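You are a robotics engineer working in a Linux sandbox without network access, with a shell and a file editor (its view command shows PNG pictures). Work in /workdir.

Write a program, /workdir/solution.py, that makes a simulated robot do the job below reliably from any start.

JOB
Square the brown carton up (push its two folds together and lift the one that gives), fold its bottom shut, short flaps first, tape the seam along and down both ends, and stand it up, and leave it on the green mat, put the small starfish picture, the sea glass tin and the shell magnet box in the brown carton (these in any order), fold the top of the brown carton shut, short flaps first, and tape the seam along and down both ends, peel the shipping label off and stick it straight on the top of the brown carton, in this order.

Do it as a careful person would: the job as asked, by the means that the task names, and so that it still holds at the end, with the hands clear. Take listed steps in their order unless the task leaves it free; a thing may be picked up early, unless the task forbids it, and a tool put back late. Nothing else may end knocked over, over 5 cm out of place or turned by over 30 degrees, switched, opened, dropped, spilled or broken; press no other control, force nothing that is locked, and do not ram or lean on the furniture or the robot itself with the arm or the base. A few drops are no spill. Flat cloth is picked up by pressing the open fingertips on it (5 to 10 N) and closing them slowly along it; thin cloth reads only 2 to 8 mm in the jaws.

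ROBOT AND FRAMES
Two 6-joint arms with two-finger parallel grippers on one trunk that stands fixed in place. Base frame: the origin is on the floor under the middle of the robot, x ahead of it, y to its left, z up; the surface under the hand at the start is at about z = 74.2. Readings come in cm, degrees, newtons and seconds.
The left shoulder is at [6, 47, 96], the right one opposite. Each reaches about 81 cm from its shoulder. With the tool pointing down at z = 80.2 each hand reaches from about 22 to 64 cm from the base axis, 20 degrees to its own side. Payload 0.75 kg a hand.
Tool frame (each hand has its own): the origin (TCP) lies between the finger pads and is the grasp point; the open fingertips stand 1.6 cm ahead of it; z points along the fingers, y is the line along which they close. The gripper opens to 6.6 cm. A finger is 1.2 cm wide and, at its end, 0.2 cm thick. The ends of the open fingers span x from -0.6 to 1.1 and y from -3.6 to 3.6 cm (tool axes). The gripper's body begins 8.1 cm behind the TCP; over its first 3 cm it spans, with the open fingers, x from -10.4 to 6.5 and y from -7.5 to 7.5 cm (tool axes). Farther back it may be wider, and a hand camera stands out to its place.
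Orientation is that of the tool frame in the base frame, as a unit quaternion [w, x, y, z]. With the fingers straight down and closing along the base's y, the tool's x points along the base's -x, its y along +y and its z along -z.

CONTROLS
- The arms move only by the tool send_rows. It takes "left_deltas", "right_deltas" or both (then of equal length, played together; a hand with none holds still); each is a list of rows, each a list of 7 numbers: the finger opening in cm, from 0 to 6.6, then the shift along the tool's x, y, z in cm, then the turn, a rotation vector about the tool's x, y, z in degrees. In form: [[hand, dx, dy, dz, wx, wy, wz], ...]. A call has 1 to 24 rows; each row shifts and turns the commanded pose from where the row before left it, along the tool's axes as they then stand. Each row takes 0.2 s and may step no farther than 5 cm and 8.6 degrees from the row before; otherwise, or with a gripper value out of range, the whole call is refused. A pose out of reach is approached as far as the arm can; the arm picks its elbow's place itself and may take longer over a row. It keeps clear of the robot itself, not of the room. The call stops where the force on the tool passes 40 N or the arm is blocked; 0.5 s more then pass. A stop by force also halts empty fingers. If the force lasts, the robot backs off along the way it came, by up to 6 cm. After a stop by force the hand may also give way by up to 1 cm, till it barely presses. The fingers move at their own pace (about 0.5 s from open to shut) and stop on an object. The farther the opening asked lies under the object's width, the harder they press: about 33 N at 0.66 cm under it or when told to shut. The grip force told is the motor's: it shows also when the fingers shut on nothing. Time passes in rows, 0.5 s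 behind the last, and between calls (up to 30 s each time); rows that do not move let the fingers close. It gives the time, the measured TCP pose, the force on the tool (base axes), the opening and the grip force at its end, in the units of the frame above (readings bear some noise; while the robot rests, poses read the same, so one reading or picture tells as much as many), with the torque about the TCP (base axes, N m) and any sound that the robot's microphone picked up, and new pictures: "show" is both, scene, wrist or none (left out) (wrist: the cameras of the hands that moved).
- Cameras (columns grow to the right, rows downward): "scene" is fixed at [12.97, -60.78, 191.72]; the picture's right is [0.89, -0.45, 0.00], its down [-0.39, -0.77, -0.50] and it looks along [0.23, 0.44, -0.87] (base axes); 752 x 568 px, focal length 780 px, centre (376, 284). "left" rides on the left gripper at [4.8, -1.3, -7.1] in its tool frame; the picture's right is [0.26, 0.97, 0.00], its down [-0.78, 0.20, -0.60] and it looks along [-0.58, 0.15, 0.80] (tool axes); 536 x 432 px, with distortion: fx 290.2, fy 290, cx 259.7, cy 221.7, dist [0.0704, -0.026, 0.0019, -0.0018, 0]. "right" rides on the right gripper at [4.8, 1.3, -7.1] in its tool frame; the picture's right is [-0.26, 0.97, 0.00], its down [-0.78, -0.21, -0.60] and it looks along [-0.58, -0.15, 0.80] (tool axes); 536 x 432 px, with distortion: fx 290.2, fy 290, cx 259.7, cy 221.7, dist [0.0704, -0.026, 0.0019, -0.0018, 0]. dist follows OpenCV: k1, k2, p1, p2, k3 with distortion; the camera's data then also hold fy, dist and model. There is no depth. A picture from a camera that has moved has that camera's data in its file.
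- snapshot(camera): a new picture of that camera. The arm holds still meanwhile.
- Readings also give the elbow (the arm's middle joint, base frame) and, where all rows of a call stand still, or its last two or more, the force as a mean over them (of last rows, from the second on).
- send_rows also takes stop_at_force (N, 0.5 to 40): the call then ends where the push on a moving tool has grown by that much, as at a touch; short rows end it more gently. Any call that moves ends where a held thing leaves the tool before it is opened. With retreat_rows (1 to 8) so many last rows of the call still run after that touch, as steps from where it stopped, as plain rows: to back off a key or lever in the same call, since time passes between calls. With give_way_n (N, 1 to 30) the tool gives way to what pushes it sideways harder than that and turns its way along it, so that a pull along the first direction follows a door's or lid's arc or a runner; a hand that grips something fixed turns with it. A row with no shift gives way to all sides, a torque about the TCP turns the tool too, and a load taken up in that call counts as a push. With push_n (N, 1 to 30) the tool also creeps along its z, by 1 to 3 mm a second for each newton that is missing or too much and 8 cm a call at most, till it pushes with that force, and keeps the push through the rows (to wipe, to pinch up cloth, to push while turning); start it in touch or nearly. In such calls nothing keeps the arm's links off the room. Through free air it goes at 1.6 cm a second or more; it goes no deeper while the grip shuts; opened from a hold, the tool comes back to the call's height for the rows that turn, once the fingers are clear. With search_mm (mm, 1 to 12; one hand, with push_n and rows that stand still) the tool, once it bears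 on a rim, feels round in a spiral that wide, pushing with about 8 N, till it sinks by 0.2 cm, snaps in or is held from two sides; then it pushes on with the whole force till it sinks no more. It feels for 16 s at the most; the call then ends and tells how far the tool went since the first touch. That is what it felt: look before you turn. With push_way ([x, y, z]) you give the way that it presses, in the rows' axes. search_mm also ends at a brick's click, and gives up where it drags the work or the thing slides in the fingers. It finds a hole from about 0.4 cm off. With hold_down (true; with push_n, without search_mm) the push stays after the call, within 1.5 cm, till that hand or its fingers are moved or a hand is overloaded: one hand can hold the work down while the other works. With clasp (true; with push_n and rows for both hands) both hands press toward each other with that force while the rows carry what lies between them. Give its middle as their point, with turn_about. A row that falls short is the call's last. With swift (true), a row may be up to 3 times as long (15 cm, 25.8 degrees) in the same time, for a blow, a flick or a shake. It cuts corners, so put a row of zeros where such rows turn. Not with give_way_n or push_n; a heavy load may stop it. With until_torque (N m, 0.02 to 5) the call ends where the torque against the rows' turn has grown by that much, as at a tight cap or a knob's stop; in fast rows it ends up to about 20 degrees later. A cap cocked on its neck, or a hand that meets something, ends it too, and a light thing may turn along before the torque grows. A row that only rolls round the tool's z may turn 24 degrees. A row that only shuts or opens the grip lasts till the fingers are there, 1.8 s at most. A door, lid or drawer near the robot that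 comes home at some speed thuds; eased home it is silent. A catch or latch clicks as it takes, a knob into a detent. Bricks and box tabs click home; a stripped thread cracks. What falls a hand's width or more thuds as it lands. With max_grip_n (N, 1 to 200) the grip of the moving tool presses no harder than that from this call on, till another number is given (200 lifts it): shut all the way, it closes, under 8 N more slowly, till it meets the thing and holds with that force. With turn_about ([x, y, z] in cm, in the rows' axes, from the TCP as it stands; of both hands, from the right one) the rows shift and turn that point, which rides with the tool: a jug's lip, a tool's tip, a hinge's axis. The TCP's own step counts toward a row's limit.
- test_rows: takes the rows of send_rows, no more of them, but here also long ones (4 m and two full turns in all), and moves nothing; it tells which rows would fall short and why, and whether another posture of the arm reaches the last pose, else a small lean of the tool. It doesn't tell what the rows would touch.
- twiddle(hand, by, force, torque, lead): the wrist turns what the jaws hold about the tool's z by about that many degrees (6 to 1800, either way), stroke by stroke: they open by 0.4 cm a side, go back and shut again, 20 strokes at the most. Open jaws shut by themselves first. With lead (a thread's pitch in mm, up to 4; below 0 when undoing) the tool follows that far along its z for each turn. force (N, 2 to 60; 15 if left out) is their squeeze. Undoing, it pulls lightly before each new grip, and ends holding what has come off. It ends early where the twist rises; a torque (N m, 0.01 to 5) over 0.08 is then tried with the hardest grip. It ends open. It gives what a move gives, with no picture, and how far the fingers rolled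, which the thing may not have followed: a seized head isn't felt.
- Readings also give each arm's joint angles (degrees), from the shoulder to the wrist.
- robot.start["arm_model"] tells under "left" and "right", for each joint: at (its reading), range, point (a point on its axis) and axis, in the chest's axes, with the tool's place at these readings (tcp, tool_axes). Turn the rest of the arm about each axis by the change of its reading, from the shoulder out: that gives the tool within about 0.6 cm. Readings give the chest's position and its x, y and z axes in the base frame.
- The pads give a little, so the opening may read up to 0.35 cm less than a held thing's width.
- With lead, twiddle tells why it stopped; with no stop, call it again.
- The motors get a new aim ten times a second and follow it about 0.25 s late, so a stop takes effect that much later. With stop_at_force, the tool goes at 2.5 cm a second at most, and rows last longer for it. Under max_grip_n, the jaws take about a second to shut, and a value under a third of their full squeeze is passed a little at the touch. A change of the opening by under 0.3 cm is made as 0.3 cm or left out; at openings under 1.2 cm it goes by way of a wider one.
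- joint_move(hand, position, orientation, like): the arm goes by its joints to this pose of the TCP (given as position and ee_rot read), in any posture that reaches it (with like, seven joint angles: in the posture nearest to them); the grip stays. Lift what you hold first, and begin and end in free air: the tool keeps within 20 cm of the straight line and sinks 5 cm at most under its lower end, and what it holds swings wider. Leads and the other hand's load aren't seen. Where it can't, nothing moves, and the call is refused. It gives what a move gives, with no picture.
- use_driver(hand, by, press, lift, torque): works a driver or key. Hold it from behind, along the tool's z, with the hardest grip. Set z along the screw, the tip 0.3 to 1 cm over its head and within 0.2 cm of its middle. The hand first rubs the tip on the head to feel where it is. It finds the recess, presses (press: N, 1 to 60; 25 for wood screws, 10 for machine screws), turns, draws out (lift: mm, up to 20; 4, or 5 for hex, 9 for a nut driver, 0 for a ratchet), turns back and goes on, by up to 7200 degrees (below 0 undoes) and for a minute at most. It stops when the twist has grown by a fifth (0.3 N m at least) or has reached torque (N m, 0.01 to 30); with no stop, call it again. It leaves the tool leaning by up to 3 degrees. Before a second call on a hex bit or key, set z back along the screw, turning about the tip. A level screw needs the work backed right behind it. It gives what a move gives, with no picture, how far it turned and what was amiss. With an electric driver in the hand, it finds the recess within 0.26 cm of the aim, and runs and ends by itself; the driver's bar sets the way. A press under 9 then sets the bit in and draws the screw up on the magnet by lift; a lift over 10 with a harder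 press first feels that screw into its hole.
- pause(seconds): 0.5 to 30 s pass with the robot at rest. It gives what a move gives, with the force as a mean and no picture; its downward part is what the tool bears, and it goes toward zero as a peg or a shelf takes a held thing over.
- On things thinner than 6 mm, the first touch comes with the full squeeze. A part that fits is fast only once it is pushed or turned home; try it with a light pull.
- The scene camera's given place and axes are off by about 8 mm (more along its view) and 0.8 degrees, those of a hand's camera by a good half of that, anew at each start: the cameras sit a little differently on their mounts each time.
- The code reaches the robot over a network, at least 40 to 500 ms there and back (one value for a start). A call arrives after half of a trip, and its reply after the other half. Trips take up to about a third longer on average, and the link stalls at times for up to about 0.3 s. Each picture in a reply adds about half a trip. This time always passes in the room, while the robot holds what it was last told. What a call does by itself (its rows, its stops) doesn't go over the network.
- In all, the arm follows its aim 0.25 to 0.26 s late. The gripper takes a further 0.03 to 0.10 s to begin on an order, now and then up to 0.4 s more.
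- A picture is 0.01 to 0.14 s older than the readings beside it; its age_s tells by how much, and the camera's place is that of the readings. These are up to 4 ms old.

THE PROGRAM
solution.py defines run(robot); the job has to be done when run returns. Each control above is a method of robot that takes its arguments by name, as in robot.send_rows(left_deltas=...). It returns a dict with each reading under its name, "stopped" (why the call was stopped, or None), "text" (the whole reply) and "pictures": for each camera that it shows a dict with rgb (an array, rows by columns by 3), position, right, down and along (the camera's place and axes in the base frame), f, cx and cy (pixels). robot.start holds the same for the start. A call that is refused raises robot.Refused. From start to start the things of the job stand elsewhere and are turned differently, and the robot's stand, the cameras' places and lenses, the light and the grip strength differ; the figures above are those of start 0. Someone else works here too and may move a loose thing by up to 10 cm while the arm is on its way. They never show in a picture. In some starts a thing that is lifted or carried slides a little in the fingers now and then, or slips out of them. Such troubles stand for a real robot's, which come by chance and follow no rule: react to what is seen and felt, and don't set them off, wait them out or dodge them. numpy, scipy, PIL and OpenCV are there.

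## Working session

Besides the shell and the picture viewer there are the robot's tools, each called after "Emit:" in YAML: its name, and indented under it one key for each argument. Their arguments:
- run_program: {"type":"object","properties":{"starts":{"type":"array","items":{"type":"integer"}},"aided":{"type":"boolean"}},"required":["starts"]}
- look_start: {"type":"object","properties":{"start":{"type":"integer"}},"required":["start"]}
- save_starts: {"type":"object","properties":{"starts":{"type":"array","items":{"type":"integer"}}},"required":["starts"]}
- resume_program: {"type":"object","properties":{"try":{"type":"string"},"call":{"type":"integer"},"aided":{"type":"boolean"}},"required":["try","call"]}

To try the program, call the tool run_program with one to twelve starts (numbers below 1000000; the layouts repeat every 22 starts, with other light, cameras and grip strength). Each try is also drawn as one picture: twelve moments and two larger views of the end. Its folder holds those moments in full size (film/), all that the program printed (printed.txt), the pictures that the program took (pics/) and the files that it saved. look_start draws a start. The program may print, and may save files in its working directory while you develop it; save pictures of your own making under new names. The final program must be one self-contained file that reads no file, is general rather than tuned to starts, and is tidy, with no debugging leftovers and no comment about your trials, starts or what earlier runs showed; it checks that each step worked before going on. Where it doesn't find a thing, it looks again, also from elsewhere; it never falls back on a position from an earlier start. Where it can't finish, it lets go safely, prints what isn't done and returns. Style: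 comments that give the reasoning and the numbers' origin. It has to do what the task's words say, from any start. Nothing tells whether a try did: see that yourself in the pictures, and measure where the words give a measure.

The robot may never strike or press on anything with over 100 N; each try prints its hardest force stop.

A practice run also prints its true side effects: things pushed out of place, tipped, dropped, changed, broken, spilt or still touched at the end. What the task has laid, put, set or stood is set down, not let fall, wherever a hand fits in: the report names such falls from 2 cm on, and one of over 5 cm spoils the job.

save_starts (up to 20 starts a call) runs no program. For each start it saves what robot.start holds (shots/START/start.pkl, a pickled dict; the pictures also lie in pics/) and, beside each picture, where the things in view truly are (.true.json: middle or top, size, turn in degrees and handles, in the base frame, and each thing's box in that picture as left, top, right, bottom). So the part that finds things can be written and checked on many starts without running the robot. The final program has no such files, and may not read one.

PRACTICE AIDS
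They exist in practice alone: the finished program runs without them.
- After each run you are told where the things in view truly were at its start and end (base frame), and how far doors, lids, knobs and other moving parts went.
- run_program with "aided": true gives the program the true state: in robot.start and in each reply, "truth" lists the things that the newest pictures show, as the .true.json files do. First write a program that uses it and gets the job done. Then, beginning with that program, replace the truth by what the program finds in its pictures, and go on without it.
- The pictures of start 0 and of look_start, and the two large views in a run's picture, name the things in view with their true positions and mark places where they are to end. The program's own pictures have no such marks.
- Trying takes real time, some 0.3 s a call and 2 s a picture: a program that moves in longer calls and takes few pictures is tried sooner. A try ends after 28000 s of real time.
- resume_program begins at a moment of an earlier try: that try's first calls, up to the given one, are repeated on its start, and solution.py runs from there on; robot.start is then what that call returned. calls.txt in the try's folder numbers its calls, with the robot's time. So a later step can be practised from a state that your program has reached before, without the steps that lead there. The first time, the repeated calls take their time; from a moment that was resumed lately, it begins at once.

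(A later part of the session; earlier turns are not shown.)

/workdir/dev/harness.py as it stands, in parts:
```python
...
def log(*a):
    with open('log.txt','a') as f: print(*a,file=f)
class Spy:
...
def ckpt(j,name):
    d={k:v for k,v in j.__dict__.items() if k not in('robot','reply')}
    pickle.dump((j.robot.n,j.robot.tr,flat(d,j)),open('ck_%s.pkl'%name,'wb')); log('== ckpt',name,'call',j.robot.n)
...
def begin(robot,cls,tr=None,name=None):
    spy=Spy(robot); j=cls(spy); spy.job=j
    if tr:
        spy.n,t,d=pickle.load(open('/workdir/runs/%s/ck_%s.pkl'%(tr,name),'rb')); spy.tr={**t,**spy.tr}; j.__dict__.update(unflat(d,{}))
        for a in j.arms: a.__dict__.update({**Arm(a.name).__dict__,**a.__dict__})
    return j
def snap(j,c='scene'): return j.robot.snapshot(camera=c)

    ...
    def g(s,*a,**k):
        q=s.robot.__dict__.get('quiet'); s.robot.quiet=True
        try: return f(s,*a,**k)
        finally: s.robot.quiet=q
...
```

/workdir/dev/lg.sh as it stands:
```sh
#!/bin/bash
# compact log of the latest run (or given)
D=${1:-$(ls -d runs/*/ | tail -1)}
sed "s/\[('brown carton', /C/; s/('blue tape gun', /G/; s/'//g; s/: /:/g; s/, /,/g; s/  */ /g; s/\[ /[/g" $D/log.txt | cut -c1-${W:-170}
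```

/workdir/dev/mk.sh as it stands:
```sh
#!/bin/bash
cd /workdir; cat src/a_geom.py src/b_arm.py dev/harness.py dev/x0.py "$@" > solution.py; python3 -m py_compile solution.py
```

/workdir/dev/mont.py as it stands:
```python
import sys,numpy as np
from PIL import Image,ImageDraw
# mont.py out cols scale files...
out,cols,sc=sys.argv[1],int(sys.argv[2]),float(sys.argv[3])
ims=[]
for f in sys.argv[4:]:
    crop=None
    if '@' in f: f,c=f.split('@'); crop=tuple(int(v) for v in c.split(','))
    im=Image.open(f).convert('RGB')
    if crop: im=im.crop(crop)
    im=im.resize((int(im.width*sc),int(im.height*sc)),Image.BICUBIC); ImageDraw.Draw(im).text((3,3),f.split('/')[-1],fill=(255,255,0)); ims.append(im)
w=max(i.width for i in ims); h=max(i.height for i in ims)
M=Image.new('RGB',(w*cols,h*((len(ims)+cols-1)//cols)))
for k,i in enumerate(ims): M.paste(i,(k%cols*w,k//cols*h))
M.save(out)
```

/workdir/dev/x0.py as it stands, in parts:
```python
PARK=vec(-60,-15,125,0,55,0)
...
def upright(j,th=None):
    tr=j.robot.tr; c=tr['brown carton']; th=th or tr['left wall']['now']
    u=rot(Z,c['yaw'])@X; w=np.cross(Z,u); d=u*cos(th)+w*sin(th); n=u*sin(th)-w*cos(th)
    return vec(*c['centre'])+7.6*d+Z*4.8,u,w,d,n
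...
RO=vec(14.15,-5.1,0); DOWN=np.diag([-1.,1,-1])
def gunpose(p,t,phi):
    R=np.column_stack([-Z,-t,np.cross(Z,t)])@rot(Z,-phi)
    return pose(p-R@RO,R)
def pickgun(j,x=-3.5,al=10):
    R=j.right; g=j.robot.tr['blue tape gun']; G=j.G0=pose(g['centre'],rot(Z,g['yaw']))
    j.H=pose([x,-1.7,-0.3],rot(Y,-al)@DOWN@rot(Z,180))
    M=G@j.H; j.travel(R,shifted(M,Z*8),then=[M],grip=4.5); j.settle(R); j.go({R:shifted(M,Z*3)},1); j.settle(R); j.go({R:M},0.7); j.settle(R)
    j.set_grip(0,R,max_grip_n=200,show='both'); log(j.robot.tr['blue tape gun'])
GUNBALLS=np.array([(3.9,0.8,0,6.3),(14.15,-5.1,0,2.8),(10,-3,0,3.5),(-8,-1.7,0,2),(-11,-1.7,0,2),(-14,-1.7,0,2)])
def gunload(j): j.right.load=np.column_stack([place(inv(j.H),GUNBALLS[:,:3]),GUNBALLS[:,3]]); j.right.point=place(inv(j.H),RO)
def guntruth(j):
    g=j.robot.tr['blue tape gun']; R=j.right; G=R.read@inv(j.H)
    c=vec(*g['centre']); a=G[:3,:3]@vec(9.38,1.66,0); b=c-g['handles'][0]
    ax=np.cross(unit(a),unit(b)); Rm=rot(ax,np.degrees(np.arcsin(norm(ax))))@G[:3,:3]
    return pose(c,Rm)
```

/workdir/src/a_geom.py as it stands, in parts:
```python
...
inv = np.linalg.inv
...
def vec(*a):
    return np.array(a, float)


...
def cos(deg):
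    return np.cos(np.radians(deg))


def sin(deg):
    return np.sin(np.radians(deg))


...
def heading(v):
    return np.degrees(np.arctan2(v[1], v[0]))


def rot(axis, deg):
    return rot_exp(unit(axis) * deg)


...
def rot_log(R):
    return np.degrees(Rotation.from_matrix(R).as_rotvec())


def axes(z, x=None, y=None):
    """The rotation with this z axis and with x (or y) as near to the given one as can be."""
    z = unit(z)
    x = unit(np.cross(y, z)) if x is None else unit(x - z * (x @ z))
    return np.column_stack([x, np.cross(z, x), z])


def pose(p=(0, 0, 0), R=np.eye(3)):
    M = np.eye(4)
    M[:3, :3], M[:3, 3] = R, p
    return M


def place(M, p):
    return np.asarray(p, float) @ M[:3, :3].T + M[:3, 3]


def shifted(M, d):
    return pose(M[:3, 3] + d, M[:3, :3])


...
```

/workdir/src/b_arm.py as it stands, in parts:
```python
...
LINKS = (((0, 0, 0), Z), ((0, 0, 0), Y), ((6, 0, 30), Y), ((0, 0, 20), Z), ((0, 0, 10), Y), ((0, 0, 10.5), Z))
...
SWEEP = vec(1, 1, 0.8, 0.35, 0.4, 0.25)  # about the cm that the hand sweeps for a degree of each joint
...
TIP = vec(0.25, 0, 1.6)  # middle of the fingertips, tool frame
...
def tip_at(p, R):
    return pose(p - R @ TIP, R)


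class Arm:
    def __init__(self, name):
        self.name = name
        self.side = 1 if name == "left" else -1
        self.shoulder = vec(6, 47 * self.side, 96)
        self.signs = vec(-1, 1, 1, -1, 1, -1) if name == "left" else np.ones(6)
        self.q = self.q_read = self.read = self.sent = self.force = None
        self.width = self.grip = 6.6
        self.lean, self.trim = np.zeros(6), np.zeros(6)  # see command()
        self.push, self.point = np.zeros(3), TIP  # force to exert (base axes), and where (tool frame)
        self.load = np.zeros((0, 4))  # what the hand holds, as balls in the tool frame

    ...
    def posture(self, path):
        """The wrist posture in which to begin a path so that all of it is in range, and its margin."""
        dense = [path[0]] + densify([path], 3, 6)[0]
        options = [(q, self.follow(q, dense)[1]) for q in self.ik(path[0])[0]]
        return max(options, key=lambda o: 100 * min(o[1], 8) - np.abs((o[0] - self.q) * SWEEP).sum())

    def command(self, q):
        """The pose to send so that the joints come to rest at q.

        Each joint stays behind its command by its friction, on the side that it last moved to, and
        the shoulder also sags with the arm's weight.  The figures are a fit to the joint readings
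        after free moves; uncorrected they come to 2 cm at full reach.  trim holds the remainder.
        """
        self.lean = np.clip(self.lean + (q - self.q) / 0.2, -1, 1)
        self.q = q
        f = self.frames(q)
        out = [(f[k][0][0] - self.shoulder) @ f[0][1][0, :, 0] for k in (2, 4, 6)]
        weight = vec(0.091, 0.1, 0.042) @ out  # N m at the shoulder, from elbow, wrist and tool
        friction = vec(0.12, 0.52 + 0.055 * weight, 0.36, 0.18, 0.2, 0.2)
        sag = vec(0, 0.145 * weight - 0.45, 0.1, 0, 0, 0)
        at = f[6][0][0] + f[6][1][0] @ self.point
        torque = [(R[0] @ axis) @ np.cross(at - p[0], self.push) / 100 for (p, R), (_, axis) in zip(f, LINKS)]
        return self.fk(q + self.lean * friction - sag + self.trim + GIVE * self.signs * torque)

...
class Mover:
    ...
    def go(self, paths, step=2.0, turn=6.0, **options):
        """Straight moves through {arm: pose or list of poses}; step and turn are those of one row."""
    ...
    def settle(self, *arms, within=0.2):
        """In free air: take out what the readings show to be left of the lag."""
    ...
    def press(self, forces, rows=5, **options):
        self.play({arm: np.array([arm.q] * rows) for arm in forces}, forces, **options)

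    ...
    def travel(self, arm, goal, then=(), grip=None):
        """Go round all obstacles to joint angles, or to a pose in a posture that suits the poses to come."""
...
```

View /workdir/tmp/m.png

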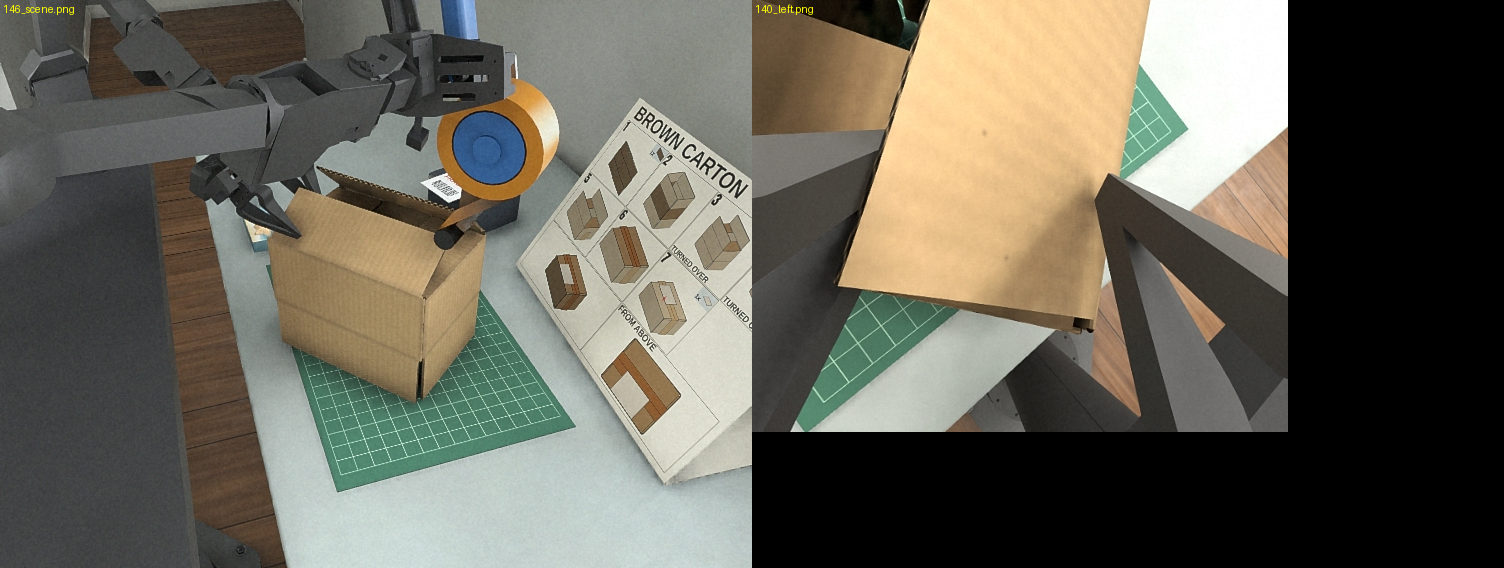

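```bash
cd /workdir && cat > dev/x4.py <<'EOF'
def run(robot):
    j=begin(robot,Job,'030_start7','long'); L,R=j.arms
    O,u,w,d,n=upright(j); j.O,j.u,j.w=O,u,w
    Rh=axes(-Z*cos(45)+u*sin(45),x=-Z)
    P=lambda a,b,c: tip_at(O+u*a+w*b+Z*c,Rh)
    C=pose(O,axes(Z,x=u)); tip=lambda: place(inv(C),place(L.read,TIP))
    j.press({R:-Z*7})
    j.go({L:shifted(L.aim,Z*9+w*3)},1.5,show='scene')
    O,u,w,d,n=upright(j); C=pose(O,axes(Z,x=u))
    L.grip=6.6; j.go({L:P(-7.5,1.2,8)},2); j.settle(L); j.go({L:P(-7.5,1.2,3)},0.7,show='both'); log(tip())
    j.go({L:[P(-7.5,0.3,1.5),P(-7.5,0,0.6)]},0.4,push={L:-Z*20},show='both'); log(tip())
    j.go({R:shifted(R.aim,Z*5-w*4)},1.5,push={R:Z*0},show='scene'); log(tip())
    j.boxes=[(pose(O-Z*8.5,axes(Z,x=u)),vec(11.5,8,9.5)),(pose((78.7,-18.6,87.3),rot(Z,-94)),vec(21,8,14))]
    ckpt(j,'held')
    j.travel(R,PARK); snap(j)
    pickgun(j); gunload(j); ckpt(j,'gripped')
    j.go({R:shifted(R.aim,Z*20)},1.5,show='scene')
    O,u,w,d,n=upright(j); j.O,j.u,j.w=O,u,w; C=pose(O,axes(Z,x=u))
    goal=gunpose(O+u*15+Z*3,-u,10)@j.H
    path=[gunpose(O+u*12.5-Z*5,-u,60)@j.H,gunpose(O+u*12+Z*1.5,-u,10)@j.H,gunpose(O-u*11+Z*1.5,-u,-20)@j.H,gunpose(O-u*12.5-Z*5,-u,-70)@j.H]
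    j.travel(R,goal,then=path); j.settle(R); snap(j); log(R.q,R.q_read)
    log(inv(R.read@inv(j.H))@guntruth(j), place(inv(C),place(guntruth(j),RO)))
    ckpt(j,'ready')
EOF
dev/mk.sh dev/x4.py
```

```text
(no output)
```

Emit:
resume_program:
  try: "030_start7"
  call: 90
  aided: true

```text
start 7: the program ran to its end; ended at 235 s after 20 calls; force stops 0; side effects: order carton back bottom is still touched; order carton front bottom is still touched; order gun is still touched; picture: runs/033_start7/film.png
truly, at the start (base frame, cm): brown carton middle [47.6, -3.5, 74.4], turned -98.0 degrees; green mat top [47.8, -6.5, 74.2], turned -90.0 degrees; small starfish picture middle [34.0, 24.7, 75.6], turned -88.0 degrees; brown carton inside top [43.4, -2.9, 82.0], turned -98.0 degrees; sea glass tin middle [33.1, 36.7, 75.8], turned 51.0 degrees; shell magnet box middle [43.6, 24.9, 75.6], turned -105.0 degrees; shipping label middle [67.3, 18.4, 81.5], turned -74.0 degrees; brown carton left bottom flap middle [39.9, 1.1, 75.0], turned to 0.0 degrees (shut 90.0, open 0.0); brown carton back bottom flap middle [37.0, -17.1, 75.3], turned to 0.0 degrees (shut 90.0, open 0.0); brown carton front bottom flap middle [39.0, -2.3, 74.4], turned to 0.0 degrees (shut 90.0, open 0.0); brown carton right bottom flap middle [36.9, -20.7, 74.6], turned to -0.0 degrees (shut 90.0, open 0.0); brown carton left wall middle [48.1, 0.0, 75.0], turned to 2.0 degrees (shut 90.0, open 0.0); brown carton back wall middle [45.5, -18.3, 75.3], turned to 178.0 degrees (shut 90.0, open 0.0); brown carton right wall middle [45.0, -21.8, 74.6], turned to 2.0 degrees (shut 90.0, open 0.0); brown carton left top flap middle [56.2, -1.1, 75.0], turned to 0.0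 degrees (shut 90.0, open 0.0); label feeder middle [69.8, 19.1, 77.7], turned -74.0 degrees
truly, at the end (base frame, cm): brown carton middle [36.5, -14.8, 86.6], turned -41.0 degrees; small starfish picture middle [34.0, 24.7, 75.6], turned -88.0 degrees; brown carton inside top [41.5, -9.1, 90.9], turned -41.0 degrees; brown carton left bottom flap middle [36.0, -4.2, 91.0], turned to 90.0 degrees (shut 90.0, open 0.0); blue tape gun middle [59.4, -24.4, 107.0], turned 164.0 degrees; brown carton left wall middle [33.2, -1.7, 86.5], turned to 89.9 degrees (shut 90.0, open 0.0); brown carton back bottom flap middle [44.1, -6.2, 91.5], turned to 89.9 degrees (shut 90.0, open 0.0); brown carton front bottom flap middle [38.9, -12.0, 91.4], turned to 90.3 degrees (shut 90.0, open 0.0); brown carton left top flap middle [33.2, -1.7, 78.3], turned to 0.0 degrees (shut 90.0, open 0.0); brown carton right bottom flap middle [47.0, -13.9, 91.1], turned to 90.0 degrees (shut 90.0, open 0.0); brown carton front top flap middle [36.8, -14.6, 78.0], turned to 6.1 degrees (shut 90.0, open 0.0); brown carton right wall middle [49.9, -16.5, 86.8], turned to 89.9 degrees (shut 90.0, open 0.0); brown carton right top flap middle [50.0, -16.5, 78.5], turned to -0.0 degrees (shut 90.0, open 0.0); carton leaflet middle [78.7, -18.6, 87.3], turned -94.0 degrees
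truly, parts that move: brown carton left bottom flap turns from 90 (shut) to 0 (open) degrees: 0 at the start, 0 to 90 on the way, 90 at the end; brown carton back bottom flap turns from 90 (shut) to 0 (open) degrees: 0 at the start, 0 to 89.9 on the way, 89.9 at the end; brown carton front bottom flap turns from 90 (shut) to 0 (open) degrees: 0 at the start, 0 to 90.3 on the way, 90.3 at the end; brown carton right bottom flap turns from 90 (shut) to 0 (open) degrees: -0 at the start, -0 to 90 on the way, 90 at the end; brown carton left wall turns from 90 (shut) to 0 (open) degrees: 2 at the start, 2 to 89.9 on the way, 89.9 at the end; brown carton back wall turns from 90 (shut) to 0 (open) degrees: 178 at the start, 90.1 to 178 on the way, 90.1 at the end; brown carton right wall turns from 90 (shut) to 0 (open) degrees: 2 at the start, 2 to 89.9 on the way, 89.9 at the end; brown carton left top flap turns from 90 (shut) to 0 (open) degrees: 0 at the start, 0 to 0 on the way, 0 at the end
```

```bash
cd /workdir && W=400 dev/lg.sh; ls runs/033*/pics | grep png | tr '\n' ' '; P=runs/033_start7/pics; python3 dev/mont.py tmp/m.png 2 1.0 $(ls $P/*scene.png | tail -1) $(ls $P/*left.png | tail -1)
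```

```text
91 r[39.6 -12. 93.6] e[0.4 -0.1 0.7] F[1 -4 7] g0.0
 bb:77 fb:89 lb:90 rb:90 C[37.1,-14.4,86.6],-41.0,90)]
92 l[43.6 -4.7 102.4] e[-0.2 -0.1 0.2] F[0 -1 -2] g0.0
 bb:41 fb:90 ft:2 lb:90 rb:90 C[37.0,-14.4,86.6],-41.0,90)]
93 l[36.2 -2.2 101.1] e[-0.2 0. 0.4] F[3 -3 0] g6.6
96 l[36.5 -2.4 96.3] e[0. -0.1 0.6] F[0 -1 4] g6.6
 bb:53 fb:90 ft:2 lb:90 rb:90 C[37.0,-14.4,86.6],-41.0,90)]
[-7.38 1.14 3.57]
97 l[36.1 -2.4 93.4] e[0.5 0.7 0.1] F[0 7 22] g6.5
 bb:88 fb:90 ft:2 lb:90 lw:90 rb:90 C[37.0,-14.4,86.6],-41.0,90)]
[-7.62 0.85 0.7 ]
98 r[36.6 -15. 98.1] e[0.1 -0.2 0.1] F[2 3 0] g0.0
 bb:89 bt:-4 fb:90 ft:6 lb:90 lw:90 rb:90 C[36.5,-14.8,86.6],-41.0,90)]
[-7.8 0.23 0.64]
== ckpt held call 98
 bb:90 bt:-4 fb:90 ft:6 lb:90 lw:90 rb:90 C[36.5,-14.8,86.6],-41.0,90)]
102 r[46. -45. 79.5] e[-0.1 -0. -0.1] F[1 0 2] g4.5
103 r[46. -45. 76.5] e[-0.1 -0. -0.1] F[1 -1 2] g4.5
104 r[46. -44.9 76.4] e[-0.1 0.1 -0.2] F[0 -1 4] g2.2
 bb:90 fb:90 ft:6 lb:90 lw:90 rb:90 C[36.5,-14.8,86.6],-41.0,90)]
{name:blue tape gun,centre:[49.0,-41.9,76.9],size:[30.7,12.5,5.8],yaw:17.0,tilt:0,foot_top_z:[74.0,79.8],handles:[[40.5,-46.3,76.9]]}
== ckpt gripped call 104
105 r[45.8 -44.9 95.4] e[-0.3 0. -1.2] F[1 -1 -6] g2.2
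[12.66 11.64 96.94 -82.04 -37.87 82.47] [12.7 11.6 96.8 -82.4 -37.9 83.1]
[[1. -0.05 -0.07 0.37]
 [0.05 1. -0.01 1.24]
 [0.07 0.01 1. -0.21]
 [0. 0. 0. 1. ]] [16.7 -0.76 2.25]
== ckpt ready call 110
122_scene.png 124_scene.png 128_left.png 128_scene.png 129_left.png 129_scene.png 130_scene.png 132_scene.png 136_right.png 136_scene.png 137_scene.png 142_scene.png 
```

View /workdir/tmp/m.png

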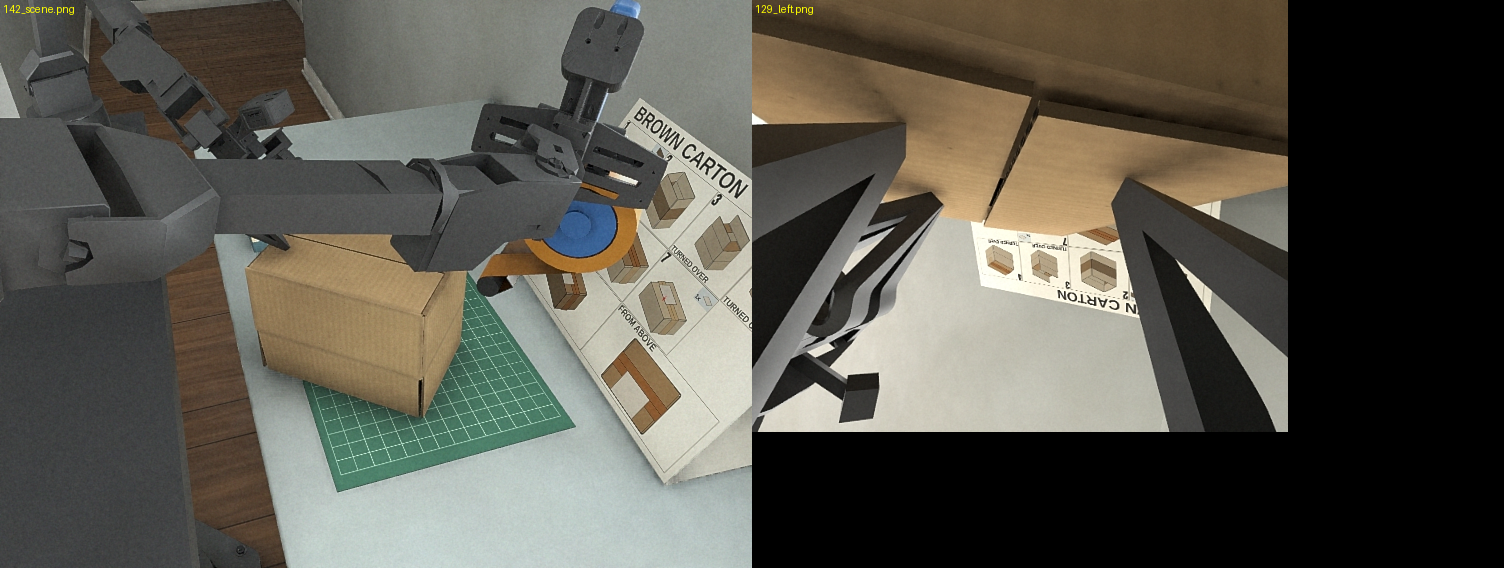

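```bash
cd /workdir && cat >> dev/x0.py <<'EOF'
def gs(j,c='scene'):
    snap(j,c); G=guntruth(j); O,u,w,d,n=upright(j); C=pose(O,axes(Z,x=u)); g=inv(C)@G
    log('     roller',place(g,RO),'phi %.0f'%heading((-g[2,0],-g[0,0])),'slip',rot_log((inv(j.right.read@inv(j.H))@G)[:3,:3]).round(0),'' if 'blue tape gun' in j.robot.fresh else 'STALE')
    for k,t in j.robot.fresh.items():
        if 'tape' in k and k!='blue tape gun': log(t)
EOF
cat > dev/x4.py <<'EOF'
def run(robot):
    j=begin(robot,Job,'033_start7','ready'); L,R=j.arms
    O,u,w=j.O,j.u,j.w
    j.H=inv(guntruth(j))@R.read; gunload(j)
    G=lambda a,c,phi: gunpose(O+u*a+Z*c,-u,phi)@j.H
    j.go({R:G(14,-5,65)},1.5,5); j.settle(R); gs(j)
    j.go({R:G(12.4,-5,65)},0.4,push={R:-u*5}); gs(j)
    j.go({R:G(12.4,-2.5,65)},0.4); gs(j)
    j.go({R:G(12.4,0,60)},0.4); gs(j)
    j.go({R:G(12,1.1,30)},0.4,4,push={R:-u*3-Z*4}); gs(j)
    j.go({R:G(11,1.5,-10)},0.4,4,push={R:-Z*8}); gs(j)
    j.go({R:G(7,1.5,-15)},0.5,4); gs(j)
    j.go({R:G(3,1.5,-15)},0.5,4,show='both'); gs(j)
    ckpt(j,'half')
EOF
dev/mk.sh dev/x4.py
```

```text
(no output)
```

Emit:
resume_program:
  try: "033_start7"
  call: 110
  aided: true

```text
start 7: the program ran to its end; ended at 270 s after 20 calls; force stops 0; side effects: order carton back bottom is still touched; order carton front bottom is still touched; order gun is still touched; picture: runs/034_start7/film.png
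truly, at the start (base frame, cm): brown carton middle [47.6, -3.5, 74.4], turned -98.0 degrees; green mat top [47.8, -6.5, 74.2], turned -90.0 degrees; small starfish picture middle [34.0, 24.7, 75.6], turned -88.0 degrees; brown carton inside top [43.4, -2.9, 82.0], turned -98.0 degrees; sea glass tin middle [33.1, 36.7, 75.8], turned 51.0 degrees; shell magnet box middle [43.6, 24.9, 75.6], turned -105.0 degrees; shipping label middle [67.3, 18.4, 81.5], turned -74.0 degrees; brown carton left bottom flap middle [39.9, 1.1, 75.0], turned to 0.0 degrees (shut 90.0, open 0.0); brown carton back bottom flap middle [37.0, -17.1, 75.3], turned to 0.0 degrees (shut 90.0, open 0.0); brown carton front bottom flap middle [39.0, -2.3, 74.4], turned to 0.0 degrees (shut 90.0, open 0.0); brown carton right bottom flap middle [36.9, -20.7, 74.6], turned to -0.0 degrees (shut 90.0, open 0.0); brown carton left wall middle [48.1, 0.0, 75.0], turned to 2.0 degrees (shut 90.0, open 0.0); brown carton back wall middle [45.5, -18.3, 75.3], turned to 178.0 degrees (shut 90.0, open 0.0); brown carton right wall middle [45.0, -21.8, 74.6], turned to 2.0 degrees (shut 90.0, open 0.0); brown carton left top flap middle [56.2, -1.1, 75.0], turned to 0.0 degrees (shut 90.0, open 0.0); label feeder middle [69.8, 19.1, 77.7], turned -74.0 degrees
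truly, at the end (base frame, cm): brown carton middle [35.9, -15.1, 86.7], turned -42.0 degrees; small starfish picture middle [34.0, 24.7, 75.6], turned -88.0 degrees; brown carton inside top [40.8, -9.3, 91.0], turned -42.0 degrees; shell magnet box middle [43.6, 24.9, 75.6], turned -105.0 degrees; brown carton left bottom flap middle [35.3, -4.4, 91.0], turned to 90.0 degrees (shut 90.0, open 0.0); blue tape gun middle [46.6, -14.3, 105.4], turned -45.0 degrees; brown carton back bottom flap middle [43.4, -6.4, 91.6], turned to 90.3 degrees (shut 90.0, open 0.0); brown carton front bottom flap middle [38.3, -12.2, 91.5], turned to 90.3 degrees (shut 90.0, open 0.0); brown carton back wall middle [46.1, -3.6, 86.9], turned to 90.2 degrees (shut 90.0, open 0.0); brown carton left top flap middle [32.9, -2.0, 78.2], turned to 0.0 degrees (shut 90.0, open 0.0); brown carton right bottom flap middle [46.4, -14.2, 91.4], turned to 90.0 degrees (shut 90.0, open 0.0); brown carton front top flap middle [36.6, -14.7, 78.1], turned to 8.9 degrees (shut 90.0, open 0.0); brown carton right wall middle [49.4, -16.7, 87.1], turned to 89.8 degrees (shut 90.0, open 0.0); brown carton right top flap middle [49.6, -16.8, 78.9], turned to -0.0 degrees (shut 90.0, open 0.0); carton leaflet middle [78.7, -18.6, 87.3], turned -94.0 degrees; label feeder middle [69.8, 19.1, 77.7], turned -74.0 degrees
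truly, parts that move: brown carton left bottom flap turns from 90 (shut) to 0 (open) degrees: 0 at the start, 0 to 90 on the way, 90 at the end; brown carton back bottom flap turns from 90 (shut) to 0 (open) degrees: 0 at the start, 0 to 90.3 on the way, 90.3 at the end; brown carton front bottom flap turns from 90 (shut) to 0 (open) degrees: 0 at the start, 0 to 90.3 on the way, 90.3 at the end; brown carton right bottom flap turns from 90 (shut) to 0 (open) degrees: -0 at the start, -0 to 90 on the way, 90 at the end; brown carton left wall turns from 90 (shut) to 0 (open) degrees: 2 at the start, 2 to 2 on the way, 2 at the end; brown carton back wall turns from 90 (shut) to 0 (open) degrees: 178 at the start, 90.1 to 178 on the way, 90.2 at the end; brown carton right wall turns from 90 (shut) to 0 (open) degrees: 2 at the start, 2 to 89.9 on the way, 89.8 at the end; brown carton left top flap turns from 90 (shut) to 0 (open) degrees: 0 at the start, 0 to 0 on the way, 0 at the end
```

```bash
cd /workdir && W=300 dev/lg.sh; P=runs/034_start7/pics; python3 dev/mont.py tmp/m.png 4 1.1 $(for f in $(ls $P/*scene.png | tail -9); do echo $f@250,130,620,430; done | sed 8d)
```

```text
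111 r[65.2 -30.2 93. ] e[0.2 -0.3 1. ] F[-2 1 -2] g2.2
 bb:90 bt:-4 fb:90 ft:6 lb:90 rb:90 C[36.5,-14.9,86.6],-41.0,90)]
 bb:90 bt:-4 fb:90 lb:90 rb:90 C[36.5,-14.9,86.6],-41.0,90)]
 roller [14.1 0.27 -4.58] phi 66 slip [-0. 0. -1.] 
115 r[63.8 -29. 91. ] e[-0.1 -0.2 -0.9] F[8 -4 -7] g2.2
 bb:90 bt:-4 fb:90 lb:90 rb:90 C[36.4,-14.9,86.6],-41.0,90)]
 bb:90 bt:-5 fb:90 lb:90 rb:90 C[36.4,-14.9,86.6],-41.0,90)]
 roller [12.59 0.02 -5.51] phi 66 slip [-0. 0. -1.] 
117 !! heard:rip
117 r[63.7 -28.9 93.2] e[-0.2 -0.1 -1.2] F[8 -5 -7] g2.2
 bb:90 bt:-5 fb:90 lb:90 rb:90 C[36.3,-14.9,86.6],-41.0,90)]
 roller [12.61 0.28 -3.51] phi 66 slip [-0. 1. -0.] 
119 !! heard:rip
119 r[63.3 -28.4 97.2] e[-0.2 0.1 -1.3] F[7 -4 -6] g2.2
 bb:90 bt:-5 fb:90 lb:90 rb:90 C[36.2,-14.9,86.6],-41.0,90)]
 bb:90 bt:-5 fb:90 ft:7 lb:90 rb:90 C[36.2,-14.9,86.6],-41.0,90)]
 roller [12.63 0.29 -0.92] phi 61 slip [-0. 0. -0.] 
121 r[59.8 -25.5 103.8] e[0.1 -0.4 -1.6] F[7 -4 -5] g2.2
 bb:90 bt:-5 fb:90 ft:7 lb:90 rb:90 C[36.2,-15.0,86.6],-41.0,89)]
122 r[58.8 -24.5 105.2] e[0. -0. -1.8] F[7 -2 -5] g2.2
 roller [12.65 -0.26 -1.22] phi 28 slip [-0. 0. 1.] 
124 !! heard:rip
124 r[52.9 -19.4 107.6] e[0.4 -0.5 -2.1] F[8 -2 -4] g2.2
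125 r[49.6 -16.5 108.6] e[0.6 -0.6 -2.6] F[7 -2 -6] g2.2
 roller [12.73 -0.59 -1.85] phi -14 slip [-0. 1. 3.] 
127 !! heard:rip
127 r[45.8 -13.4 108.6] e[1. -1.1 -2.5] F[11 -4 -5] g2.5
 bb:90 bt:-6 fb:90 ft:8 lb:90 rb:90 C[36.1,-15.0,86.6],-42.0,89)]
 roller [12.63 -0.31 -1.1 ] phi -30 slip [-0. 2. 13.] 
129 r[43.8 -11.5 108.3] e[2. -1.9 -2.7] F[14 -9 -5] g2.7
 bb:90 fb:90 ft:9 lb:90 rb:90 C[35.9,-15.1,86.7],-42.0,89)]
 roller [12.49 -0.09 -0.28] phi -39 slip [-1. 3. 18.] 
== ckpt half call 130
```

View /workdir/tmp/m.png

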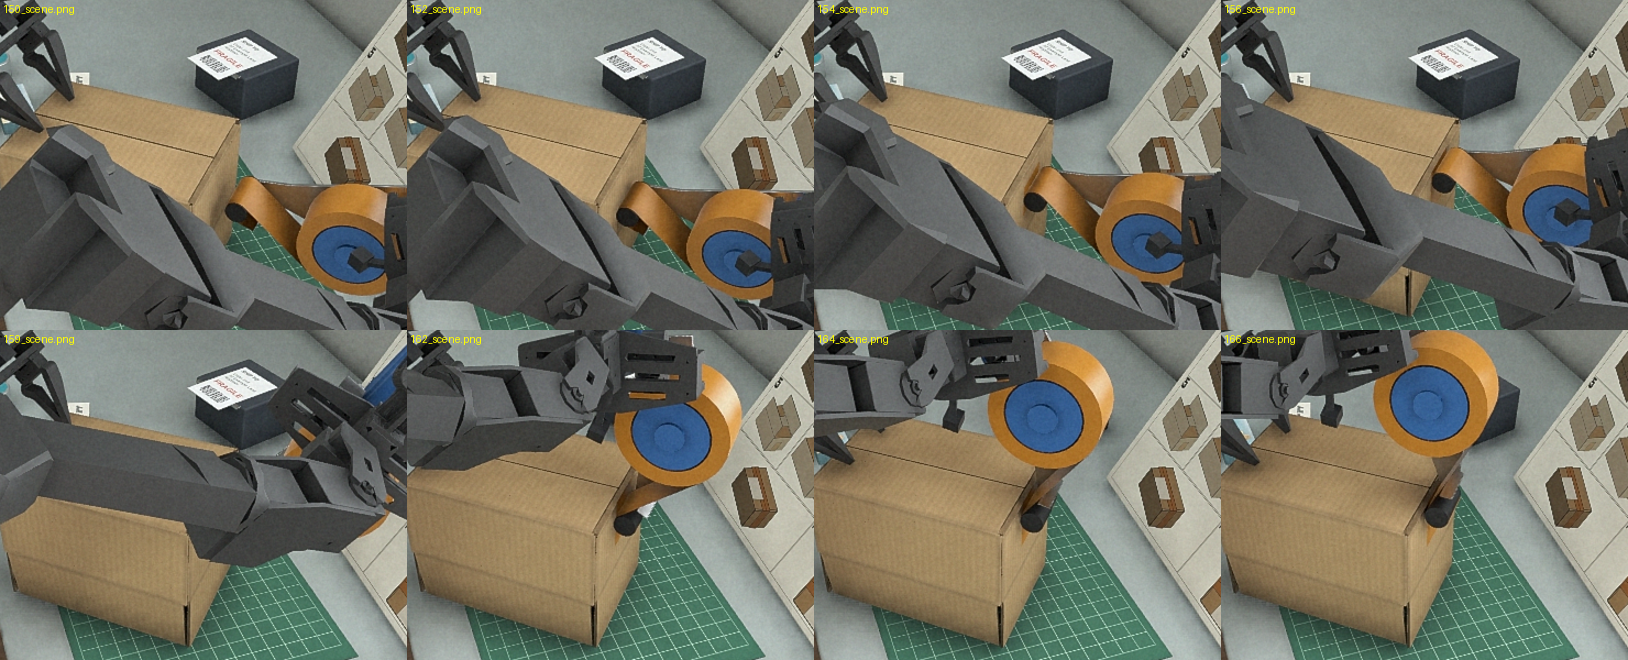

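```bash
cd /workdir && python3 - <<'EOF'
s=open('src/b_arm.py').read()
s=s.replace("""        self.load = np.zeros((0, 4))""","""        self.weight, self.balance = 0.0, np.zeros(3)  # what the hand bears, and where (tool frame)
        self.load = np.zeros((0, 4))""")
s=s.replace("""        at = f[6][0][0] + f[6][1][0] @ self.point
        torque = [(R[0] @ axis) @ np.cross(at - p[0], self.push) / 100 for (p, R), (_, axis) in zip(f, LINKS)]
""","""        at = f[6][0][0] + np.array([self.point, self.balance]) @ f[6][1][0].T
        forces = np.array([self.push, self.weight * Z])
        torque = [(R[0] @ axis) @ np.cross(at - p[0], forces).sum(0) / 100 for (p, R), (_, axis) in zip(f, LINKS)]
""")
open('src/b_arm.py','w').write(s)
s=open('dev/x0.py').read()
s=s.replace("j.right.point=place(inv(j.H),RO)","j.right.point=place(inv(j.H),RO); j.right.weight=4; j.right.balance=place(inv(j.H),vec(2,-0.5,0))")
open('dev/x0.py','w').write(s)
EOF
cat > dev/x4.py <<'EOF'
def run(robot):
    j=begin(robot,Job,'033_start7','ready'); L,R=j.arms
    O,u,w=j.O,j.u,j.w
    j.H=inv(guntruth(j))@R.read; gunload(j); R.trim*=0
    G=lambda a,c,phi: gunpose(O+u*a+Z*c,-u,phi)@j.H
    j.go({R:G(14,-5,55)},1.5,5); j.settle(R); gs(j)
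    j.go({R:G(12.4,-5,55)},0.4,push={R:-u*4}); gs(j)
    j.go({R:G(12.4,-2.5,55)},0.4,push={R:-u*4+Z*2}); gs(j)
    j.go({R:G(12.4,2.5,45)},0.5,push={R:Z*3}); gs(j)
    j.go({R:G(11,2.5,0)},0.4,4,push={R:Z*1-u*2}); gs(j)
    j.go({R:G(9,1.5,-15)},0.4,4,push={R:-Z*6-u*2}); gs(j)
    j.go({R:G(5,1.5,-15)},0.5,4); gs(j)
    j.go({R:G(1,1.5,-15)},0.5,4,show='both'); gs(j)
    ckpt(j,'half')
    j.go({L:shifted(L.aim,Z*6-u*6)},1,push={L:Z*0}); gs(j)
    j.go({L:look(L,O+w*14+Z*18-u*10,O)},3,show='wrist')
    ckpt(j,'free')
EOF
cat >> dev/x0.py <<'EOF'
def look(arm,eye,target,up=Z):
    s=arm.side; Cm=pose((4.8,-1.3*s,-7.1),axes(vec(-0.58,0.15*s,0.8),x=vec(0.26*s,0.97,0)))
    best=[]
    for r in range(0,360,30):
        M=pose(eye,axes(target-eye,y=-up)@rot(Z,r))@inv(Cm); q,m=arm.posture([M])
        best.append((min(m,8)*100-np.abs((q-arm.q)*SWEEP).sum(),r,M))
    return max(best,key=lambda b:b[0])[2]
EOF
dev/mk.sh dev/x4.py
```

```text
(no output)
```

Emit:
resume_program:
  try: "033_start7"
  call: 110
  aided: true

```text
start 7: the program ran to its end; ended at 277 s after 22 calls; force stops 0; side effects: order gun is still touched; picture: runs/035_start7/film.png
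truly, at the start (base frame, cm): brown carton middle [47.6, -3.5, 74.4], turned -98.0 degrees; green mat top [47.8, -6.5, 74.2], turned -90.0 degrees; small starfish picture middle [34.0, 24.7, 75.6], turned -88.0 degrees; brown carton inside top [43.4, -2.9, 82.0], turned -98.0 degrees; sea glass tin middle [33.1, 36.7, 75.8], turned 51.0 degrees; shell magnet box middle [43.6, 24.9, 75.6], turned -105.0 degrees; shipping label middle [67.3, 18.4, 81.5], turned -74.0 degrees; brown carton left bottom flap middle [39.9, 1.1, 75.0], turned to 0.0 degrees (shut 90.0, open 0.0); brown carton back bottom flap middle [37.0, -17.1, 75.3], turned to 0.0 degrees (shut 90.0, open 0.0); brown carton front bottom flap middle [39.0, -2.3, 74.4], turned to 0.0 degrees (shut 90.0, open 0.0); brown carton right bottom flap middle [36.9, -20.7, 74.6], turned to -0.0 degrees (shut 90.0, open 0.0); brown carton left wall middle [48.1, 0.0, 75.0], turned to 2.0 degrees (shut 90.0, open 0.0); brown carton back wall middle [45.5, -18.3, 75.3], turned to 178.0 degrees (shut 90.0, open 0.0); brown carton right wall middle [45.0, -21.8, 74.6], turned to 2.0 degrees (shut 90.0, open 0.0); brown carton left top flap middle [56.2, -1.1, 75.0], turned to 0.0 degrees (shut 90.0, open 0.0); label feeder middle [69.8, 19.1, 77.7], turned -74.0 degrees
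truly, at the end (base frame, cm): brown carton middle [36.1, -14.4, 86.6], turned -44.0 degrees; small starfish picture middle [34.0, 24.7, 75.6], turned -88.0 degrees; brown carton inside top [41.5, -8.8, 90.8], turned -44.0 degrees; sea glass tin middle [33.1, 36.7, 75.8], turned 51.0 degrees; shell magnet box middle [43.6, 24.9, 75.6], turned -105.0 degrees; shipping label middle [67.3, 18.4, 81.5], turned -74.0 degrees; blue tape gun middle [41.7, -9.8, 107.6], turned -40.0 degrees; brown carton back bottom flap middle [44.1, -6.0, 91.4], turned to 90.3 degrees (shut 90.0, open 0.0); brown carton left bottom flap middle [36.1, -3.7, 91.0], turned to 90.0 degrees (shut 90.0, open 0.0); brown carton back wall middle [46.8, -3.3, 86.6], turned to 90.1 degrees (shut 90.0, open 0.0); brown carton front bottom flap middle [38.8, -11.6, 91.4], turned to 90.3 degrees (shut 90.0, open 0.0); brown carton left wall middle [33.4, -1.1, 86.6], turned to 89.9 degrees (shut 90.0, open 0.0); brown carton right bottom flap middle [46.8, -13.9, 91.0], turned to 90.0 degrees (shut 90.0, open 0.0); brown carton right wall middle [49.6, -16.6, 86.6], turned to 89.9 degrees (shut 90.0, open 0.0); brown carton back top flap middle [46.8, -3.3, 78.0], turned to 0.3 degrees (shut 90.0, open 0.0); brown carton left top flap middle [33.4, -1.1, 78.3], turned to 0.0 degrees (shut 90.0, open 0.0)
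truly, parts that move: brown carton left bottom flap turns from 90 (shut) to 0 (open) degrees: 0 at the start, 0 to 90 on the way, 90 at the end; brown carton back bottom flap turns from 90 (shut) to 0 (open) degrees: 0 at the start, 0 to 90.3 on the way, 90.3 at the end; brown carton front bottom flap turns from 90 (shut) to 0 (open) degrees: 0 at the start, 0 to 90.3 on the way, 90.3 at the end; brown carton right bottom flap turns from 90 (shut) to 0 (open) degrees: -0 at the start, -0 to 90 on the way, 90 at the end; brown carton left wall turns from 90 (shut) to 0 (open) degrees: 2 at the start, 2 to 89.9 on the way, 89.9 at the end; brown carton back wall turns from 90 (shut) to 0 (open) degrees: 178 at the start, 90.1 to 178 on the way, 90.1 at the end; brown carton right wall turns from 90 (shut) to 0 (open) degrees: 2 at the start, 2 to 89.9 on the way, 89.9 at the end; brown carton left top flap turns from 90 (shut) to 0 (open) degrees: 0 at the start, 0 to 0 on the way, 0 at the end
```

```bash
cd /workdir && W=300 dev/lg.sh; P=runs/035_start7/pics; python3 dev/mont.py tmp/m.png 3 1.1 $(for f in $(ls $P/*scene.png | tail -6); do echo $f@200,100,620,430; done | sed 4d) $(ls $P/*left.png | tail -1)
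```

```text
111 r[64. -29.1 94.3] e[-0.2 -0. -0.6] F[-2 1 -2] g2.2
 bb:90 fb:90 ft:6 lb:90 lw:90 rb:90 C[36.5,-14.9,86.6],-41.0,90)]
 bb:90 fb:90 lb:90 lw:90 rb:90 []
 roller [14. 0.16 -4.63] phi 56 slip [-0. 0. -1.] 
114 r[63.1 -28.2 94.2] e[0.1 -0.2 -0.7] F[9 -3 -6] g2.2
 bb:90 fb:90 ft:6 lb:90 lw:90 rb:90 C[36.4,-14.9,86.6],-41.0,90)]
 roller [12.6 0.23 -5.51] phi 56 slip [-0. 1. -0.] 
116 !! heard:rip
116 r[63. -28.2 96.5] e[0. -0.2 -0.9] F[2 -3 -7] g2.2
 bb:90 fb:90 ft:7 lb:90 lw:90 rb:90 C[36.4,-14.9,86.6],-41.0,90)]
 roller [12.51 0.14 -3.03] phi 56 slip [-0. 0. -0.] 
118 r[61.8 -26.8 104.6] e[0.1 0.1 -0.4] F[2 -2 -6] g2.2
 roller [12.27 0.71 2.78] phi 47 slip [-0. 1. -0.] 
120 r[56. -21.7 109. ] e[0.2 0.2 -0. ] F[3 1 -3] g2.2
121 r[51.5 -17.6 111.6] e[0.1 0.5 -0.5] F[3 1 -4] g2.2
 roller [10.04 0.27 1.69] phi 2 slip [0. -0. 0.] 
123 !! heard:rip
123 r[46.1 -13.4 111.8] e[-0.2 0.1 0.7] F[3 2 6] g2.2
 bb:90 fb:90 ft:6 lb:90 lw:90 rb:90 C[36.5,-14.9,86.6],-41.0,90)]
 roller [7.88 0.08 1.33] phi -14 slip [0. -0. 0.] 
125 !! heard:rip,rip
125 r[43.2 -10.8 111.8] e[-0.1 0.1 0.7] F[4 1 5] g2.2
 roller [3.77 0.08 1.33] phi -14 slip [0. -0. -0.] 
127 !! heard:rip
127 r[40.2 -8.3 111.7] e[-0.1 0. 0.7] F[2 0 6] g2.2
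 roller [-0.65 0.17 1.35] phi -14 slip [-0. 0. -1.] 
== ckpt half call 128
129 l[31.2 0.8 99. ] e[0. -0. -0.3] F[1 -4 -1] g6.6
 bb:90 fb:90 ft:3 lb:90 lw:90 rb:90 C[36.1,-14.4,86.6],-44.0,90)]
 roller [-1.05 -0.41 1.28] phi -13 slip [0. -1. -0.] 
131 l[41.8 2. 102.8] e[-0. 0. -0.1] F[-2 4 -1] g6.6
 bb:90 fb:90 lb:90 lw:90 rb:90 C[36.1,-14.4,86.6],-44.0,90)]
132 l[42.7 2.1 103. ] e[-0.1 0.1 -0.1] F[-3 3 -1] g6.6
== ckpt free call 132
```

View /workdir/tmp/m.png

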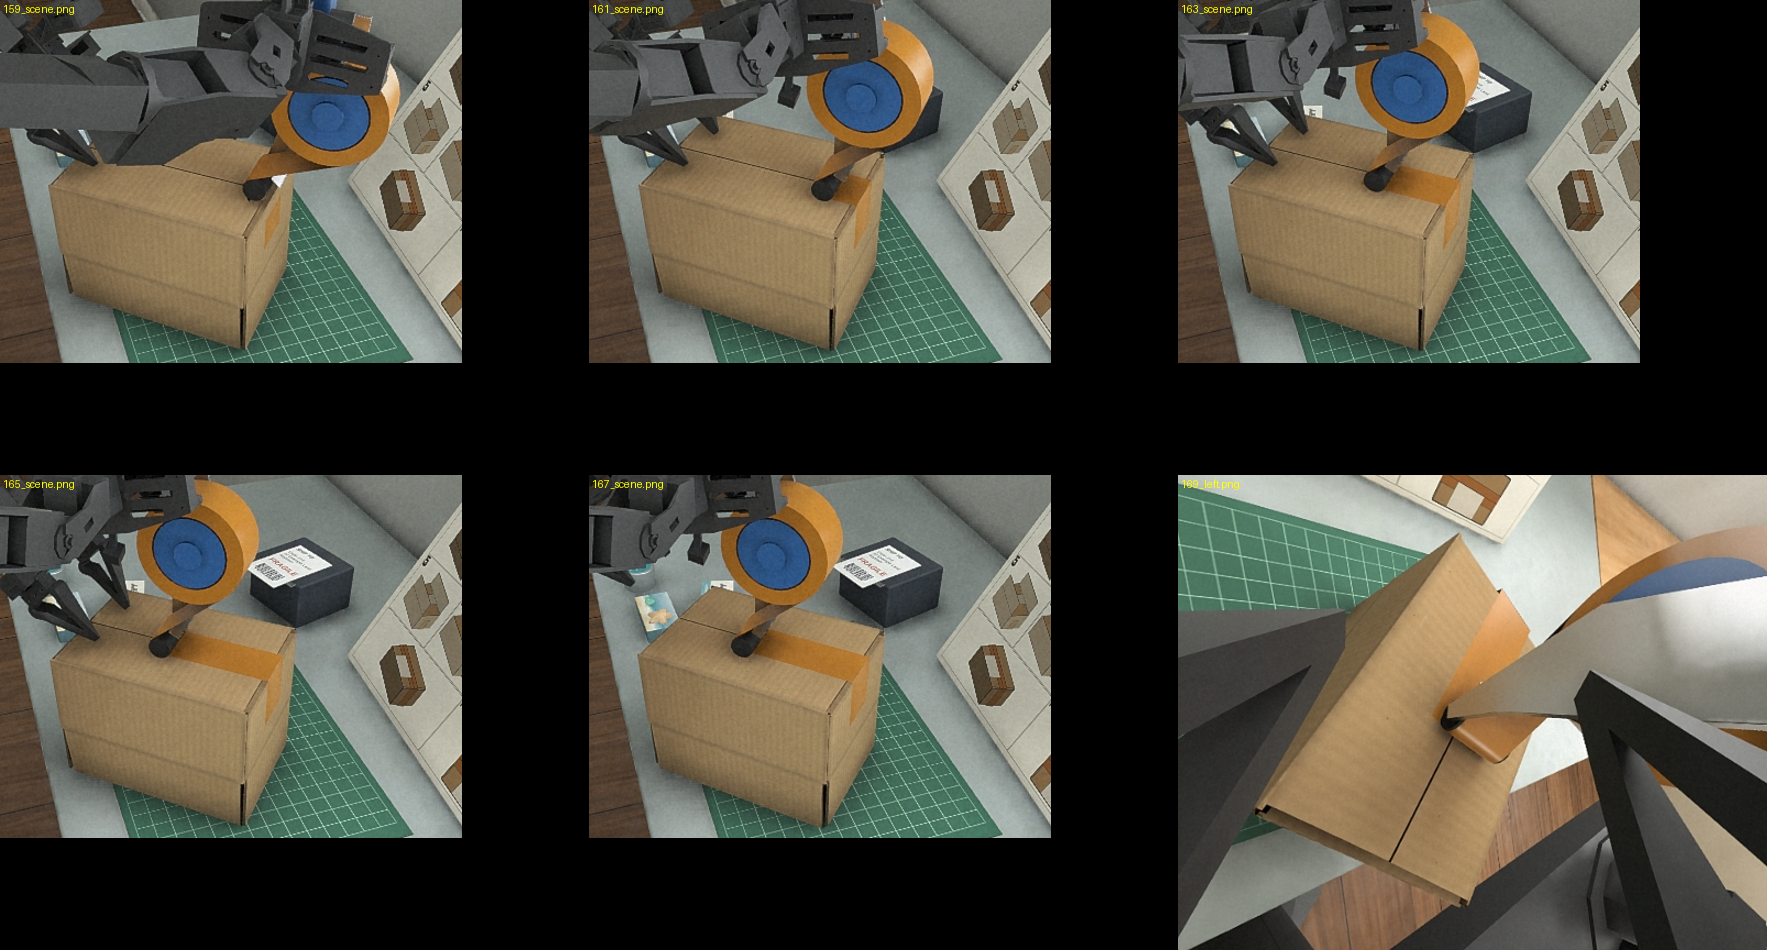

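```bash
cd /workdir && cat > dev/x4.py <<'EOF'
def run(robot):
    j=begin(robot,Job,'035_start7','free'); L,R=j.arms
    O,u,w=j.O,j.u,j.w
    j.go({L:look(L,O+w*24+Z*6-u*20,O-u*11)},3,show='wrist')
    O2,u,w,d,n=upright(j); O=O2*vec(1,1,0)+O*Z
    G=lambda a,c,phi: gunpose(O+u*a+Z*c,-u,phi)@j.H
    def g(): gs(j); snap(j,'left')
    j.go({R:G(-5,1.5,-15)},0.5,4); gs(j)
    j.go({R:G(-10,1.5,-15)},0.5,4,push={R:-Z*4-u}); gs(j); ckpt(j,'edge')
    j.go({R:G(-12,1,-35)},0.4,4,push={R:-Z*1}); g()
    j.go({R:G(-12.3,-2,-60)},0.4,4); g()
    j.go({R:G(-12,-6,-65)},0.4,4); g(); ckpt(j,'down')
    for phi in (-50,-40,-30,-20):
        j.go({R:G(-12.3,-6.2,phi)},0.4,3); g()
    j.go({R:G(-16,-6.2,-20)},0.5,3); g()
EOF
dev/mk.sh dev/x4.py
```

```text
(no output)
```

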